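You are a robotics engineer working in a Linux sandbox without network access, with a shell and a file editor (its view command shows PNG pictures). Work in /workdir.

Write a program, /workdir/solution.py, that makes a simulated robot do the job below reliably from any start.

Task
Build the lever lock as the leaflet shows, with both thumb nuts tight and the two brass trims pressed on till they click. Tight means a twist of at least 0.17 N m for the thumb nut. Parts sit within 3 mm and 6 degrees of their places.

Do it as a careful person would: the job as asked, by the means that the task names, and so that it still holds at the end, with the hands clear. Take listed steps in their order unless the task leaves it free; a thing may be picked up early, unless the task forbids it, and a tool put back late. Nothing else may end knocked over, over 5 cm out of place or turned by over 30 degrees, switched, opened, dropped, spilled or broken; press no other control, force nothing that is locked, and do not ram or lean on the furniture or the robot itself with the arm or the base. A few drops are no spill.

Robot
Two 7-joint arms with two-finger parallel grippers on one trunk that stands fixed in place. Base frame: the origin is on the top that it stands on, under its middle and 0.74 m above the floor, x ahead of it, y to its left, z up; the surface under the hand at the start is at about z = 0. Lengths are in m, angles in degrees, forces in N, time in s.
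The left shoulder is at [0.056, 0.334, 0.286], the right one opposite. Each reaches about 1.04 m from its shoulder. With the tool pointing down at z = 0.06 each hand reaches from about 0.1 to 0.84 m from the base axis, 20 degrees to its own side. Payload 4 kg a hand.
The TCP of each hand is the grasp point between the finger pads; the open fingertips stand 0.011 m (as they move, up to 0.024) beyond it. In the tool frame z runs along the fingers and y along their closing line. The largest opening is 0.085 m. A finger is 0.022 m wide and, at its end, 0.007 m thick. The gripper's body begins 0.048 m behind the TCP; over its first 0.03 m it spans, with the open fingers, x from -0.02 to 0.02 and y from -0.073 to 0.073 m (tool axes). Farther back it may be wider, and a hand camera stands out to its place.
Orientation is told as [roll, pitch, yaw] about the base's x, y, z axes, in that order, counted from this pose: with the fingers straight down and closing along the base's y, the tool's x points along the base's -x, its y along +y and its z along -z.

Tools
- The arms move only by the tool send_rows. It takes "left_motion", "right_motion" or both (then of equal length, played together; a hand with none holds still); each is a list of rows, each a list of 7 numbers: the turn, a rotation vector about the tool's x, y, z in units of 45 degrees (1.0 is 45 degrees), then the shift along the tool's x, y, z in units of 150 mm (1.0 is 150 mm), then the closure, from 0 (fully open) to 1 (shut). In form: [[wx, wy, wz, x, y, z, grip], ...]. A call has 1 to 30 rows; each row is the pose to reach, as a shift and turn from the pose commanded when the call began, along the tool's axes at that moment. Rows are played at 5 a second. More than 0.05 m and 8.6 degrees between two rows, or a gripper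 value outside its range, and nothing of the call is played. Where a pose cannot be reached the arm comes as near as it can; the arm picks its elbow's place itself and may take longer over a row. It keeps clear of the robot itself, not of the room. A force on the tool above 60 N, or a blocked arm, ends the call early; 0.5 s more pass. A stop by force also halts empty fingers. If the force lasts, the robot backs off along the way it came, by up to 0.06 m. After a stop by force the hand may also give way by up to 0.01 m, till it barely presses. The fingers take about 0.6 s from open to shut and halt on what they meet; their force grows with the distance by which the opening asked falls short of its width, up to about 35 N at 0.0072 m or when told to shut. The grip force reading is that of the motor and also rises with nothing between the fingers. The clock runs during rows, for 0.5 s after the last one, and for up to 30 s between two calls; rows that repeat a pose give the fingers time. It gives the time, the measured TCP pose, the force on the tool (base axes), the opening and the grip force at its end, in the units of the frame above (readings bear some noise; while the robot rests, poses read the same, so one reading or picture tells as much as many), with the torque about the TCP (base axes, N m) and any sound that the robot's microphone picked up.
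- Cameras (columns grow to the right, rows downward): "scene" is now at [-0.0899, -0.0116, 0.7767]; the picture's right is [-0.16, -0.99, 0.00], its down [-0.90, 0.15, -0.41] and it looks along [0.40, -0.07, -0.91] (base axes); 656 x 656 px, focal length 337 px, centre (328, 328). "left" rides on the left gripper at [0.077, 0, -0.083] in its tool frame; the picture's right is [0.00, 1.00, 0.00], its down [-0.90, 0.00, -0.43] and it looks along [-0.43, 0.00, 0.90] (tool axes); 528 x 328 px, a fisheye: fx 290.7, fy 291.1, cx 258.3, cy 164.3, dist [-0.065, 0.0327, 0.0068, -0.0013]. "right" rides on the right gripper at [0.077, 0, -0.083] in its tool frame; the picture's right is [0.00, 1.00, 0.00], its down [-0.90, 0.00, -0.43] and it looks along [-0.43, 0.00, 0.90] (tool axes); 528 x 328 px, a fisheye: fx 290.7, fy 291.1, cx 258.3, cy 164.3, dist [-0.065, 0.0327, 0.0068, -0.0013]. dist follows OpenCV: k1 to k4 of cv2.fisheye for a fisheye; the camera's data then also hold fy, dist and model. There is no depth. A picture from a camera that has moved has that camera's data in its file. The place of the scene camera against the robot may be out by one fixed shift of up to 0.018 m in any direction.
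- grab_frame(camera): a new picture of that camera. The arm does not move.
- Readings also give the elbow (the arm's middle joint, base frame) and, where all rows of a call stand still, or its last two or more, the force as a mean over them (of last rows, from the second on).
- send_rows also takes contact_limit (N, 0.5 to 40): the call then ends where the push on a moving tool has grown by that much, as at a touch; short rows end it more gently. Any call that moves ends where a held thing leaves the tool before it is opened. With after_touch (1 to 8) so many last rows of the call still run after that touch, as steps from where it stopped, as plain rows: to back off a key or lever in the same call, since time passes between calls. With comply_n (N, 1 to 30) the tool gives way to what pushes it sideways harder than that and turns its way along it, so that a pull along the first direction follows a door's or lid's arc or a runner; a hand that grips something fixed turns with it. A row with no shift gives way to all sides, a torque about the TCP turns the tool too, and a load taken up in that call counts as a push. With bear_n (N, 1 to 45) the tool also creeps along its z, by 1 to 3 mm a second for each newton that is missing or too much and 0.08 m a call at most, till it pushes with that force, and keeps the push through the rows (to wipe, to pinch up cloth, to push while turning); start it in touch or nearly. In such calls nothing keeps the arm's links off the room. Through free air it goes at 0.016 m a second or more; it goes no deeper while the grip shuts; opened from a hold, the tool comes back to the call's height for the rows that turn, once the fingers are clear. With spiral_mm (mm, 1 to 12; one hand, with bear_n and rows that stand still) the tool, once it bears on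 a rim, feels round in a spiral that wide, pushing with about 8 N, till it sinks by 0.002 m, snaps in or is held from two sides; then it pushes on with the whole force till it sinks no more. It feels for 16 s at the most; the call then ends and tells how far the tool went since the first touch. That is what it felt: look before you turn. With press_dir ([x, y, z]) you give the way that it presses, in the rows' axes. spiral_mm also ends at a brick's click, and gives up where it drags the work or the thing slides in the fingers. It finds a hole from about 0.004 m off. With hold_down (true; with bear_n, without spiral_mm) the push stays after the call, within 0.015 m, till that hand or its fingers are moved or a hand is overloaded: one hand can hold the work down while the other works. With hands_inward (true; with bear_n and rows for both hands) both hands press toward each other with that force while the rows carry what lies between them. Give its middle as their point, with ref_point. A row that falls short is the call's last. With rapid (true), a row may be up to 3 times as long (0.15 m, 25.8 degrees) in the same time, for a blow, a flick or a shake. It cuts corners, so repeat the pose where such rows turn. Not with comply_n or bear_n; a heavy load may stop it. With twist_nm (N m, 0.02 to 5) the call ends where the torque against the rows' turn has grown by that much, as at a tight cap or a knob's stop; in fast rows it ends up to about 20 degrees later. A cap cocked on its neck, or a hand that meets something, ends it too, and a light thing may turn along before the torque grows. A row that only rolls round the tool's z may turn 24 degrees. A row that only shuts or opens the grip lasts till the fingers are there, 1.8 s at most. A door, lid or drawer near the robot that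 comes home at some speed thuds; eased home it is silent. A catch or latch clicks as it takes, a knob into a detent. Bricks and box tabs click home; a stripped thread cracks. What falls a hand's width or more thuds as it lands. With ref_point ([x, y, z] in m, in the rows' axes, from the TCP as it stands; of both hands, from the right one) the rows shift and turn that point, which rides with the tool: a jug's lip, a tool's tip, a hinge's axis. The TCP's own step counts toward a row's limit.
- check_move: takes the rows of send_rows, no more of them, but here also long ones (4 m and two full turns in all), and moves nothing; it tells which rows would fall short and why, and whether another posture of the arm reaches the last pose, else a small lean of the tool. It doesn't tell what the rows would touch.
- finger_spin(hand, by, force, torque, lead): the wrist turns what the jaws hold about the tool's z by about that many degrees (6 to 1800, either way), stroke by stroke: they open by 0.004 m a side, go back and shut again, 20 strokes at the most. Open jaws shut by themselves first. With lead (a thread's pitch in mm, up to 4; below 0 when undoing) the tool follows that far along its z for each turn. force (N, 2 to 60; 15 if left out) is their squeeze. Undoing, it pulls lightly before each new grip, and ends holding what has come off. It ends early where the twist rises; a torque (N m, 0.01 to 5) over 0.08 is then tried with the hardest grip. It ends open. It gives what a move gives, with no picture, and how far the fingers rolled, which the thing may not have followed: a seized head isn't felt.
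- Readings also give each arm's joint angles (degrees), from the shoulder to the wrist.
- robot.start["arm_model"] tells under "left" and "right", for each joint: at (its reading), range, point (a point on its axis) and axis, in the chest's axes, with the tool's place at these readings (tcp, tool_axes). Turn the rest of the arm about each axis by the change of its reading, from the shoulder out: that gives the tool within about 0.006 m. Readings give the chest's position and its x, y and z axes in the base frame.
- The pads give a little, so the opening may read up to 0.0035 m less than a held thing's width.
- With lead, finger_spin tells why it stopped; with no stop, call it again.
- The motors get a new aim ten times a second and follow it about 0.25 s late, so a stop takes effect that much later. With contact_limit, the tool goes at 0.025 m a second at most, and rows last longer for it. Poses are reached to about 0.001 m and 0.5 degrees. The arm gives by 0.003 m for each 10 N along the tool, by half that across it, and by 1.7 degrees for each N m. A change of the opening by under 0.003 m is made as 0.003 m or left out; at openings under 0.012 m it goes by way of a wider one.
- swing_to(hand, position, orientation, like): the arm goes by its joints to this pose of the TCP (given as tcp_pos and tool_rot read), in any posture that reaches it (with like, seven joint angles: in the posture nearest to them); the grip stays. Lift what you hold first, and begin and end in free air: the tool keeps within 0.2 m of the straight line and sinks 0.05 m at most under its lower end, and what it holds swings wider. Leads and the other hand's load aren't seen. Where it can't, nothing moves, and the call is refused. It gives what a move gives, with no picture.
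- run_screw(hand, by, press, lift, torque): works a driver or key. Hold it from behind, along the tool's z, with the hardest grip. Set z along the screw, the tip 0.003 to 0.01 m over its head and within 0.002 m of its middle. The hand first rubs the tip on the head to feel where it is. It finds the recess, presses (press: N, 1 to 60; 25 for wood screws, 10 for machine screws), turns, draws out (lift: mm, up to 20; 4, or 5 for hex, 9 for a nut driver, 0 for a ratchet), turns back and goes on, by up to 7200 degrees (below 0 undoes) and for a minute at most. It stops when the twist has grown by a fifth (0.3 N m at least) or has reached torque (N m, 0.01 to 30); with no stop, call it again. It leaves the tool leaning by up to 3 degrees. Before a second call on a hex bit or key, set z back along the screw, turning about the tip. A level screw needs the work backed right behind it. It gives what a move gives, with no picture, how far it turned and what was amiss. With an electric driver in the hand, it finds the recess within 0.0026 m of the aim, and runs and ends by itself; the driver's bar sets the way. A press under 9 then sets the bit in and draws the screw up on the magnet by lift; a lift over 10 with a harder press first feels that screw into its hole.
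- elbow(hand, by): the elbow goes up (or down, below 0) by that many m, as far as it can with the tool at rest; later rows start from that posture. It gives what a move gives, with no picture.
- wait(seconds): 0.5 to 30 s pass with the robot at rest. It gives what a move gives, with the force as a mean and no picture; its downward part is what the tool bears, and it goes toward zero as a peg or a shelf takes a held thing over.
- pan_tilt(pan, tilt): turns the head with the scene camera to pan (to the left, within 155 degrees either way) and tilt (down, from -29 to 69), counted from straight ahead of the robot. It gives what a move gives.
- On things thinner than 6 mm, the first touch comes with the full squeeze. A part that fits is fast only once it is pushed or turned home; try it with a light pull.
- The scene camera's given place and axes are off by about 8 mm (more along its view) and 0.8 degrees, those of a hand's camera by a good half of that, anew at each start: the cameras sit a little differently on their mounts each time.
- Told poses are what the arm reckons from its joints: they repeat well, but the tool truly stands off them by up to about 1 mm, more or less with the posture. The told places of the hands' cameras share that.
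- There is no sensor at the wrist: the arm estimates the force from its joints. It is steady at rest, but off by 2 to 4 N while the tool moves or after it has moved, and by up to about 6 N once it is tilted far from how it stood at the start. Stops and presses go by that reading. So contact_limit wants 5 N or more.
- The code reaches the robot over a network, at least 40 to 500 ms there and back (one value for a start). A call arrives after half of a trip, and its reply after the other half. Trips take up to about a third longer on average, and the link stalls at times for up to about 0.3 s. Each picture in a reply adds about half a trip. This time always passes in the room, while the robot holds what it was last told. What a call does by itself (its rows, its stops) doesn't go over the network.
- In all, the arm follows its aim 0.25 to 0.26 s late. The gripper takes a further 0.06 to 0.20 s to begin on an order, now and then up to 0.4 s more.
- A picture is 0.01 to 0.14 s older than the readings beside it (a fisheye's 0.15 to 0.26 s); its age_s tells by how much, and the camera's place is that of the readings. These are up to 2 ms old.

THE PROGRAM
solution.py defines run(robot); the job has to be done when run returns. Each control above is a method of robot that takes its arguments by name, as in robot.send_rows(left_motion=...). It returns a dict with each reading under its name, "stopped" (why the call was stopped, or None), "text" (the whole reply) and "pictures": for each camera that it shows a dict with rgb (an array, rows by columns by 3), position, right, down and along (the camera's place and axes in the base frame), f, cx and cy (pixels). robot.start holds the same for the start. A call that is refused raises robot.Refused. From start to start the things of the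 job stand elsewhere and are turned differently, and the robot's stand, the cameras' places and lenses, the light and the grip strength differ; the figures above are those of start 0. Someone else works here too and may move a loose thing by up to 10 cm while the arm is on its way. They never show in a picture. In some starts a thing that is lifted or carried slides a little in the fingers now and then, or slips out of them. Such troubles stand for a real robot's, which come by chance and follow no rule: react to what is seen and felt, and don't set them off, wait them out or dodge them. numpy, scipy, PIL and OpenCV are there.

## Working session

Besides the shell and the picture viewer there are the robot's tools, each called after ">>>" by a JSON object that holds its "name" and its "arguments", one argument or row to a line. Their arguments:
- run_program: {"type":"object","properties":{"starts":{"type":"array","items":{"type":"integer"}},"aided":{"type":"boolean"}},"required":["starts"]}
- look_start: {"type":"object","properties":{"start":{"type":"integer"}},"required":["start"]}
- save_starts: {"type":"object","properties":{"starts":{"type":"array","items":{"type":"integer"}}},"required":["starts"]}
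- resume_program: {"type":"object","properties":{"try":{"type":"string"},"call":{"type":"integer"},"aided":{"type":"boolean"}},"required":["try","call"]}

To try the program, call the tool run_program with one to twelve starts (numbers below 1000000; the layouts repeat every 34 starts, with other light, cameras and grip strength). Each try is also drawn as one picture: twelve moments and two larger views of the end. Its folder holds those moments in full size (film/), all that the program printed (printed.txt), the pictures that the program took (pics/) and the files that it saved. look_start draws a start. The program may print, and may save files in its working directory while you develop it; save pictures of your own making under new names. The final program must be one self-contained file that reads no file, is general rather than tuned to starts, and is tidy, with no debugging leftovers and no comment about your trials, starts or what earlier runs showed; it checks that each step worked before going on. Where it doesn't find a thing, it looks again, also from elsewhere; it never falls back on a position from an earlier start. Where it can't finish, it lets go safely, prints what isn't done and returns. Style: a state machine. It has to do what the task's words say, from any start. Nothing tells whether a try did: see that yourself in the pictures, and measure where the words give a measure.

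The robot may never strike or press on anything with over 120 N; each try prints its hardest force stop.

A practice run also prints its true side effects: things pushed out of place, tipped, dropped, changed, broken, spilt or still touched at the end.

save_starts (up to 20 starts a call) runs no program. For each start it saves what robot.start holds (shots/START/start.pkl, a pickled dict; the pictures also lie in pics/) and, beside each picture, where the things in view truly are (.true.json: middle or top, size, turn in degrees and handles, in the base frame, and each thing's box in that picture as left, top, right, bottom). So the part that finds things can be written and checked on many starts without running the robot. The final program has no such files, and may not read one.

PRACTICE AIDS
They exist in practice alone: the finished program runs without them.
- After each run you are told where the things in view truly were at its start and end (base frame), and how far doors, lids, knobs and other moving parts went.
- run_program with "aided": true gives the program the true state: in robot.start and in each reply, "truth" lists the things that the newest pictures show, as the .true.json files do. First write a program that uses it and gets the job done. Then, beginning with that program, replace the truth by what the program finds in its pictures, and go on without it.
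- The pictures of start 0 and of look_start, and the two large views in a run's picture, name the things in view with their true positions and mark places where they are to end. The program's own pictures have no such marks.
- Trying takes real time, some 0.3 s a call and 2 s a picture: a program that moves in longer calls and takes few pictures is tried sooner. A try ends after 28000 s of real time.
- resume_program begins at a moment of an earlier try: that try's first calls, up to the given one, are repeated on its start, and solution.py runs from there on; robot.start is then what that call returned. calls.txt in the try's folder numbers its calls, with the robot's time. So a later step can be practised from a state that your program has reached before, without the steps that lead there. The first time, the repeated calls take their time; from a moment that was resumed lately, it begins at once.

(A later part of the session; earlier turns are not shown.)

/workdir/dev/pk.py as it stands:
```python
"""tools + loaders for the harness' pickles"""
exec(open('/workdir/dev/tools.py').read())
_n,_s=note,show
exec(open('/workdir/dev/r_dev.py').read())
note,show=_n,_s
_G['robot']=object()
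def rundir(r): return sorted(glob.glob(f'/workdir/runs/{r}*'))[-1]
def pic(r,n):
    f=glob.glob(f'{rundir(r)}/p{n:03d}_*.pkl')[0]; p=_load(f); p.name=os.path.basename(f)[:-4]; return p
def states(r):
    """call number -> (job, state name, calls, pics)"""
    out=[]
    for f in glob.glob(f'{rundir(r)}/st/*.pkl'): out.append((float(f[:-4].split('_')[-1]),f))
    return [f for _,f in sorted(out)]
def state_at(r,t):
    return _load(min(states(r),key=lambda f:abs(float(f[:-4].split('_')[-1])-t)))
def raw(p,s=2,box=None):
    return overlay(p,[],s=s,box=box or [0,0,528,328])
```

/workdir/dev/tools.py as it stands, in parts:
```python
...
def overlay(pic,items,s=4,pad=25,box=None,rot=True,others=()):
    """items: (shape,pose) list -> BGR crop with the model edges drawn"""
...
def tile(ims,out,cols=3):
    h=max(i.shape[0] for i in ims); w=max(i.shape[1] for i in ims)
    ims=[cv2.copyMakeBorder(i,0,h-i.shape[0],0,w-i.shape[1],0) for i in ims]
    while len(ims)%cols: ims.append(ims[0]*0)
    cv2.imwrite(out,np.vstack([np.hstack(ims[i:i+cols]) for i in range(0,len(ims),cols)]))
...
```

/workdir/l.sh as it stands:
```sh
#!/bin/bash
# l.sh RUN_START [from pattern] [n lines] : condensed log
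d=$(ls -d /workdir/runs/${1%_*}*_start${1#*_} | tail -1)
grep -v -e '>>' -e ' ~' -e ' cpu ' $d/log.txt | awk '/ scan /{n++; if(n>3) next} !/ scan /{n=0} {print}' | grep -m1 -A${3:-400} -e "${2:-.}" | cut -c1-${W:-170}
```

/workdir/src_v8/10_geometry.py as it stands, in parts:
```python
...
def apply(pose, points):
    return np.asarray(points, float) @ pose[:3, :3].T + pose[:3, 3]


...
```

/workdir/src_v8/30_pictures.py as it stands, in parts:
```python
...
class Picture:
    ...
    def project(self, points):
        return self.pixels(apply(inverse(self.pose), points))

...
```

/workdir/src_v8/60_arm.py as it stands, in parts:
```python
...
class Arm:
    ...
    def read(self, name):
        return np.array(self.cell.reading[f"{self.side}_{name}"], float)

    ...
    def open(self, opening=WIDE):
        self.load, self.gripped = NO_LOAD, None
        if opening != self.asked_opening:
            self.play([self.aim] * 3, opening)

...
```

>>> {"name": "run_program", "arguments": {
  "starts": [377,379,385,389,393,394,396,399,400,401]
}}

```text
start 377: the program ran to its end; ended at 1614 s after 714 calls; force stops 0; side effects: none; picture: runs/033_start377/film.png
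truly, at the start (base frame, m): latch bolt middle [0.378, 0.769, 0.009], turned -12.0 degrees; latch spring middle [0.159, 0.392, 0.007], turned 168.0 degrees; latch follower middle [0.27, 0.686, 0.011], turned -130.0 degrees; snib slide middle [0.337, 0.631, 0.01], turned 43.0 degrees; dead bolt middle [0.057, 0.623, 0.012], turned -147.0 degrees; red lever plate middle [0.477, 0.372, 0.018], turned -97.0 degrees; blue lever plate middle [0.411, 0.285, 0.018], turned -97.0 degrees; yellow lever plate middle [0.488, 0.465, 0.018], turned -97.0 degrees; green lever plate middle [0.432, 0.472, 0.018], turned -97.0 degrees; purple lever plate middle [0.421, 0.378, 0.018], turned -97.0 degrees; key barrel middle [0.208, 0.538, 0.011], turned 68.0 degrees; spacer sleeve middle [0.319, 0.284, 0.013], turned -97.0 degrees; spacer sleeve middle [0.488, 0.157, 0.013], turned -5.0 degrees; clear lock plate middle [0.197, 0.105, 0.009], turned 1.0 degrees; spindle knob middle [0.597, 0.08, 0.034], turned 129.0 degrees; lever key middle [0.423, 0.183, 0.044], turned -86.0 degrees
truly, at the end (base frame, m): latch bolt middle [0.324, 0.422, 0.031], turned -90.0 degrees; latch spring middle [0.328, 0.339, 0.029], turned -91.0 degrees; latch follower middle [0.294, 0.364, 0.033], turned -91.0 degrees; snib slide middle [0.262, 0.315, 0.032], turned -90.0 degrees; dead bolt middle [0.285, 0.436, 0.034], turned -90.0 degrees; yellow lever plate middle [0.285, 0.418, 0.036], turned -90.0 degrees; green lever plate middle [0.285, 0.417, 0.04], turned -90.0 degrees; purple lever plate middle [0.285, 0.417, 0.044], turned -90.0 degrees; key barrel middle [0.259, 0.412, 0.033], turned -91.0 degrees; spacer sleeve middle [0.305, 0.33, 0.035], turned -89.0 degrees; spacer sleeve middle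 [0.254, 0.446, 0.035], turned -3.0 degrees; clear lock plate middle [0.293, 0.389, 0.056], turned -90.0 degrees; spindle knob middle [0.284, 0.362, 0.059], turned 179.0 degrees; lever key middle [0.26, 0.412, 0.058], turned -90.0 degrees; thumb nut middle [0.305, 0.33, 0.058], turned 79.0 degrees; thumb nut middle [0.253, 0.446, 0.058], turned 123.0 degrees
The lock is built.

start 379: the program ran to its end; ended at 1706 s after 787 calls; force stops 0; side effects: none; picture: runs/033_start379/film.png
truly, at the start (base frame, m): latch bolt middle [0.539, 0.604, 0.009], turned 125.0 degrees; latch spring middle [0.473, 0.142, 0.007], turned -109.0 degrees; latch follower middle [0.288, 0.597, 0.011], turned -147.0 degrees; snib slide middle [0.346, 0.432, 0.01], turned 130.0 degrees; dead bolt middle [0.42, 0.53, 0.012], turned 92.0 degrees; red lever plate middle [0.479, 0.316, 0.018], turned -97.0 degrees; blue lever plate middle [0.411, 0.23, 0.018], turned -97.0 degrees; yellow lever plate middle [0.491, 0.409, 0.018], turned -97.0 degrees; green lever plate middle [0.435, 0.416, 0.018], turned -97.0 degrees; purple lever plate middle [0.423, 0.323, 0.018], turned -97.0 degrees; key barrel middle [0.322, 0.706, 0.011], turned -94.0 degrees; spacer sleeve middle [0.385, -0.067, 0.013], turned 64.0 degrees; spacer sleeve middle [0.265, 0.16, 0.013], turned -153.0 degrees; clear lock plate middle [0.219, -0.005, 0.009], turned 36.0 degrees; spindle knob middle [0.433, 0.001, 0.042], turned -36.0 degrees; lever key middle [0.484, 0.074, 0.044], turned -94.0 degrees
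truly, at the end (base frame, m): latch bolt middle [0.324, 0.322, 0.031], turned -90.0 degrees; latch spring middle [0.328, 0.24, 0.029], turned -90.0 degrees; latch follower middle [0.295, 0.265, 0.033], turned -90.0 degrees; snib slide middle [0.261, 0.215, 0.032], turned -89.0 degrees; dead bolt middle [0.285, 0.335, 0.034], turned -90.0 degrees; red lever plate middle [0.286, 0.317, 0.028], turned -90.0 degrees; yellow lever plate middle [0.285, 0.317, 0.036], turned -90.0 degrees; green lever plate middle [0.286, 0.318, 0.04], turned -92.0 degrees; purple lever plate middle [0.285, 0.317, 0.044], turned -92.0 degrees; key barrel middle [0.259, 0.312, 0.033], turned -89.0 degrees; spacer sleeve middle [0.254, 0.346, 0.035], turned 156.0 degrees; spacer sleeve middle [0.305, 0.23, 0.035], turned -139.0 degrees; clear lock plate middle [0.293, 0.29, 0.056], turned -90.0 degrees; spindle knob middle [0.285, 0.262, 0.059], turned 0.0 degrees; lever key middle [0.26, 0.312, 0.058], turned -91.0 degrees; thumb nut middle [0.253, 0.346, 0.058], turned 42.0 degrees
The lock is built.

start 385: the simulator could not run this start; take another

start 389: the simulator could not run this start; take another

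start 393: the program ran to its end; ended at 1642 s after 718 calls; force stops 0; side effects: none; picture: runs/033_start393/film.png
truly, at the start (base frame, m): latch bolt middle [0.495, 0.768, 0.009], turned -86.0 degrees; latch spring middle [0.338, 0.52, 0.007], turned -53.0 degrees; latch follower middle [0.142, 0.389, 0.011], turned 101.0 degrees; snib slide middle [0.5, 0.636, 0.01], turned 64.0 degrees; dead bolt middle [0.283, 0.796, 0.012], turned -2.0 degrees; red lever plate middle [0.479, 0.408, 0.018], turned -85.0 degrees; blue lever plate middle [0.43, 0.31, 0.018], turned -85.0 degrees; yellow lever plate middle [0.471, 0.502, 0.018], turned -85.0 degrees; green lever plate middle [0.416, 0.498, 0.018], turned -85.0 degrees; purple lever plate middle [0.423, 0.404, 0.018], turned -85.0 degrees; key barrel middle [0.191, 0.43, 0.011], turned -74.0 degrees; spacer sleeve middle [0.256, 0.259, 0.013], turned -129.0 degrees; spacer sleeve middle [0.431, 0.21, 0.013], turned 14.0 degrees; clear lock plate middle [0.229, 0.091, 0.009], turned 161.0 degrees; spindle knob middle [0.213, 0.21, 0.034], turned -85.0 degrees; lever key middle [0.474, 0.141, 0.044], turned -84.0 degrees
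truly, at the end (base frame, m): latch bolt middle [0.324, 0.422, 0.031], turned -90.0 degrees; latch spring middle [0.328, 0.34, 0.029], turned 90.0 degrees; latch follower middle [0.294, 0.365, 0.033], turned -90.0 degrees; snib slide middle [0.261, 0.315, 0.032], turned -91.0 degrees; dead bolt middle [0.285, 0.435, 0.034], turned -90.0 degrees; red lever plate middle [0.285, 0.417, 0.028], turned -90.0 degrees; blue lever plate middle [0.285, 0.417, 0.032], turned -90.0 degrees; yellow lever plate middle [0.285, 0.417, 0.036], turned -90.0 degrees; green lever plate middle [0.285, 0.417, 0.04], turned -90.0 degrees; purple lever plate middle [0.285, 0.417, 0.044], turned -90.0 degrees; key barrel middle [0.258, 0.412, 0.033], turned -90.0 degrees; spacer sleeve middle [0.305, 0.33, 0.035], turned -114.0 degrees; spacer sleeve middle [0.253, 0.446, 0.035], turned 27.0 degrees; clear lock plate middle [0.293, 0.39, 0.056], turned -90.0 degrees; spindle knob middle [0.285, 0.362, 0.059], turned 0.0 degrees; lever key middle [0.258, 0.412, 0.058], turned -89.0 degrees
The lock is built.

start 394: the program ran to its end; ended at 1765 s after 744 calls; force stops 0; side effects: none; picture: runs/033_start394/film.png
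truly, at the start (base frame, m): latch bolt middle [0.159, 0.025, 0.009], turned 6.0 degrees; latch spring middle [0.49, 0.222, 0.007], turned -8.0 degrees; latch follower middle [0.458, -0.179, 0.011], turned -137.0 degrees; snib slide middle [0.139, -0.077, 0.01], turned -123.0 degrees; dead bolt middle [0.071, 0.168, 0.012], turned 102.0 degrees; red lever plate middle [0.384, 0.179, 0.018], turned -8.0 degrees; blue lever plate middle [0.469, 0.11, 0.018], turned -8.0 degrees; yellow lever plate middle [0.291, 0.192, 0.018], turned -8.0 degrees; green lever plate middle [0.283, 0.137, 0.018], turned -8.0 degrees; purple lever plate middle [0.376, 0.123, 0.018], turned -8.0 degrees; key barrel middle [0.559, 0.002, 0.011], turned 8.0 degrees; spacer sleeve middle [0.729, 0.07, 0.013], turned -80.0 degrees; spacer sleeve middle [0.723, 0.126, 0.013], turned 154.0 degrees; clear lock plate middle [0.649, -0.166, 0.009], turned 28.0 degrees; spindle knob middle [0.66, 0.252, 0.034], turned 90.0 degrees; lever key middle [0.606, 0.159, 0.044], turned -3.0 degrees
truly, at the end (base frame, m): latch bolt middle [0.378, 0.024, 0.031], turned 0.0 degrees; latch spring middle [0.461, 0.028, 0.029], turned 0.0 degrees; latch follower middle [0.435, -0.005, 0.033], turned 1.0 degrees; snib slide middle [0.485, -0.039, 0.032], turned 0.0 degrees; dead bolt middle [0.365, -0.015, 0.034], turned 0.0 degrees; blue lever plate middle [0.383, -0.015, 0.032], turned 0.0 degrees; green lever plate middle [0.383, -0.015, 0.04], turned 0.0 degrees; purple lever plate middle [0.383, -0.015, 0.044], turned 0.0 degrees; key barrel middle [0.388, -0.041, 0.033], turned 0.0 degrees; spacer sleeve middle [0.47, 0.005, 0.035], turned -47.0 degrees; clear lock plate middle [0.411, -0.006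, 0.056], turned 0.0 degrees; spindle knob middle [0.438, -0.015, 0.059], turned 91.0 degrees; lever key middle [0.389, -0.042, 0.058], turned 0.0 degrees; thumb nut middle [0.354, -0.047, 0.058], turned 99.0 degrees; thumb nut middle [0.47, 0.005, 0.058], turned 100.0 degrees; knob rose middle [0.439, -0.014, 0.055], turned 105.0 degrees
key barrel: it slipped out of the left hand
oval trim: the fingers did not close on it
The lock is built.

start 396: the simulator could not run this start; take another

start 399: the program ran to its end; ended at 3627 s after 2026 calls; force stops 0; side effects: none; picture: runs/033_start399/film.png
truly, at the start (base frame, m): latch bolt middle [0.172, 0.238, 0.009], turned 176.0 degrees; latch spring middle [0.225, -0.255, 0.007], turned 126.0 degrees; latch follower middle [0.377, 0.189, 0.011], turned -157.0 degrees; snib slide middle [0.194, -0.004, 0.01], turned 127.0 degrees; dead bolt middle [0.11, -0.004, 0.012], turned -160.0 degrees; red lever plate middle [0.477, -0.099, 0.018], turned -93.0 degrees; blue lever plate middle [0.416, -0.19, 0.018], turned -93.0 degrees; yellow lever plate middle [0.482, -0.005, 0.018], turned -93.0 degrees; green lever plate middle [0.426, -0.003, 0.018], turned -93.0 degrees; purple lever plate middle [0.421, -0.096, 0.018], turned -93.0 degrees; key barrel middle [0.159, -0.101, 0.011], turned 86.0 degrees; spacer sleeve middle [0.296, -0.266, 0.013], turned -114.0 degrees; spacer sleeve middle [0.527, -0.421, 0.013], turned -180.0 degrees; clear lock plate middle [0.248, -0.381, 0.009], turned -80.0 degrees; spindle knob middle [0.576, -0.421, 0.034], turned 40.0 degrees; lever key middle [0.464, -0.313, 0.044], turned -82.0 degrees
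truly, at the end (base frame, m): latch bolt middle [0.324, -0.078, 0.031], turned -90.0 degrees; latch spring middle [0.328, -0.16, 0.029], turned 90.0 degrees; latch follower middle [0.293, -0.133, 0.033], turned 137.0 degrees; snib slide middle [0.261, -0.185, 0.032], turned -89.0 degrees; dead bolt middle [0.285, -0.064, 0.034], turned -90.0 degrees; red lever plate middle [0.285, -0.083, 0.028], turned -91.0 degrees; blue lever plate middle [0.285, -0.083, 0.032], turned -90.0 degrees; yellow lever plate middle [0.285, -0.083, 0.036], turned -90.0 degrees; green lever plate middle [0.285, -0.082, 0.04], turned -90.0 degrees; purple lever plate middle [0.285, -0.083, 0.044], turned -90.0 degrees; key barrel middle [0.26, -0.088, 0.033], turned -90.0 degrees; spacer sleeve middle [0.305, -0.17, 0.035], turned -133.0 degrees; spacer sleeve middle [0.253, -0.055, 0.035], turned -111.0 degrees; clear lock plate middle [0.293, -0.111, 0.056], turned -90.0 degrees; spindle knob middle [0.282, -0.135, 0.077], turned 93.0 degrees; lever key middle [0.26, -0.087, 0.058], turned -90.0 degrees
follower: it does not go into its place
follower: it slipped out of the left hand
knob: it does not go into its place
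knob: it does not go into its place
knob: it does not go into its place
knob: it does not go into its place
knob: it does not go into its place
knob: it does not go into its place
knob: it does not go into its place
knob: it does not go into its place
knob: it does not go into its place
knob: it does not go into its place
knob: it does not go into its place
knob: too many tries to get over troubles
Not done: knob

start 400: the program ran to its end; ended at 1534 s after 703 calls; force stops 0; side effects: none; picture: runs/033_start400/film.png
truly, at the start (base frame, m): latch bolt middle [0.299, 0.639, 0.009], turned -76.0 degrees; latch spring middle [0.605, 0.145, 0.007], turned 174.0 degrees; latch follower middle [0.125, 0.61, 0.011], turned 28.0 degrees; snib slide middle [0.405, 0.569, 0.01], turned 142.0 degrees; dead bolt middle [0.327, 0.793, 0.012], turned -5.0 degrees; red lever plate middle [0.497, 0.397, 0.018], turned -92.0 degrees; blue lever plate middle [0.438, 0.305, 0.018], turned -92.0 degrees; yellow lever plate middle [0.5, 0.491, 0.018], turned -92.0 degrees; green lever plate middle [0.444, 0.493, 0.018], turned -92.0 degrees; purple lever plate middle [0.441, 0.399, 0.018], turned -92.0 degrees; key barrel middle [0.157, 0.663, 0.011], turned -11.0 degrees; spacer sleeve middle [0.189, 0.319, 0.013], turned -105.0 degrees; spacer sleeve middle [0.425, 0.162, 0.021], turned -137.0 degrees; clear lock plate middle [0.176, 0.118, 0.009], turned 13.0 degrees; spindle knob middle [0.49, 0.149, 0.042], turned 155.0 degrees; lever key middle [0.478, 0.195, 0.044], turned -100.0 degrees
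truly, at the end (base frame, m): latch bolt middle [0.324, 0.422, 0.031], turned -90.0 degrees; latch spring middle [0.328, 0.339, 0.029], turned 90.0 degrees; latch follower middle [0.295, 0.364, 0.033], turned -90.0 degrees; snib slide middle [0.261, 0.314, 0.032], turned -90.0 degrees; dead bolt middle [0.285, 0.436, 0.034], turned -90.0 degrees; red lever plate middle [0.285, 0.418, 0.028], turned -90.0 degrees; blue lever plate middle [0.285, 0.417, 0.032], turned -90.0 degrees; yellow lever plate middle [0.286, 0.418, 0.036], turned -91.0 degrees; green lever plate middle [0.286, 0.417, 0.04], turned -90.0 degrees; purple lever plate middle [0.286, 0.418, 0.044], turned -90.0 degrees; key barrel middle [0.26, 0.412, 0.033], turned -89.0 degrees; spacer sleeve middle [0.305, 0.33, 0.035], turned -94.0 degrees; spacer sleeve middle [0.254, 0.446, 0.035], turned -108.0 degrees; clear lock plate middle [0.293, 0.389, 0.056], turned -90.0 degrees; spindle knob middle [0.285, 0.361, 0.059], turned 179.0 degrees; lever key middle [0.26, 0.411, 0.058], turned -90.0 degrees
The lock is built.

start 401: the simulator could not run this start; take another
```

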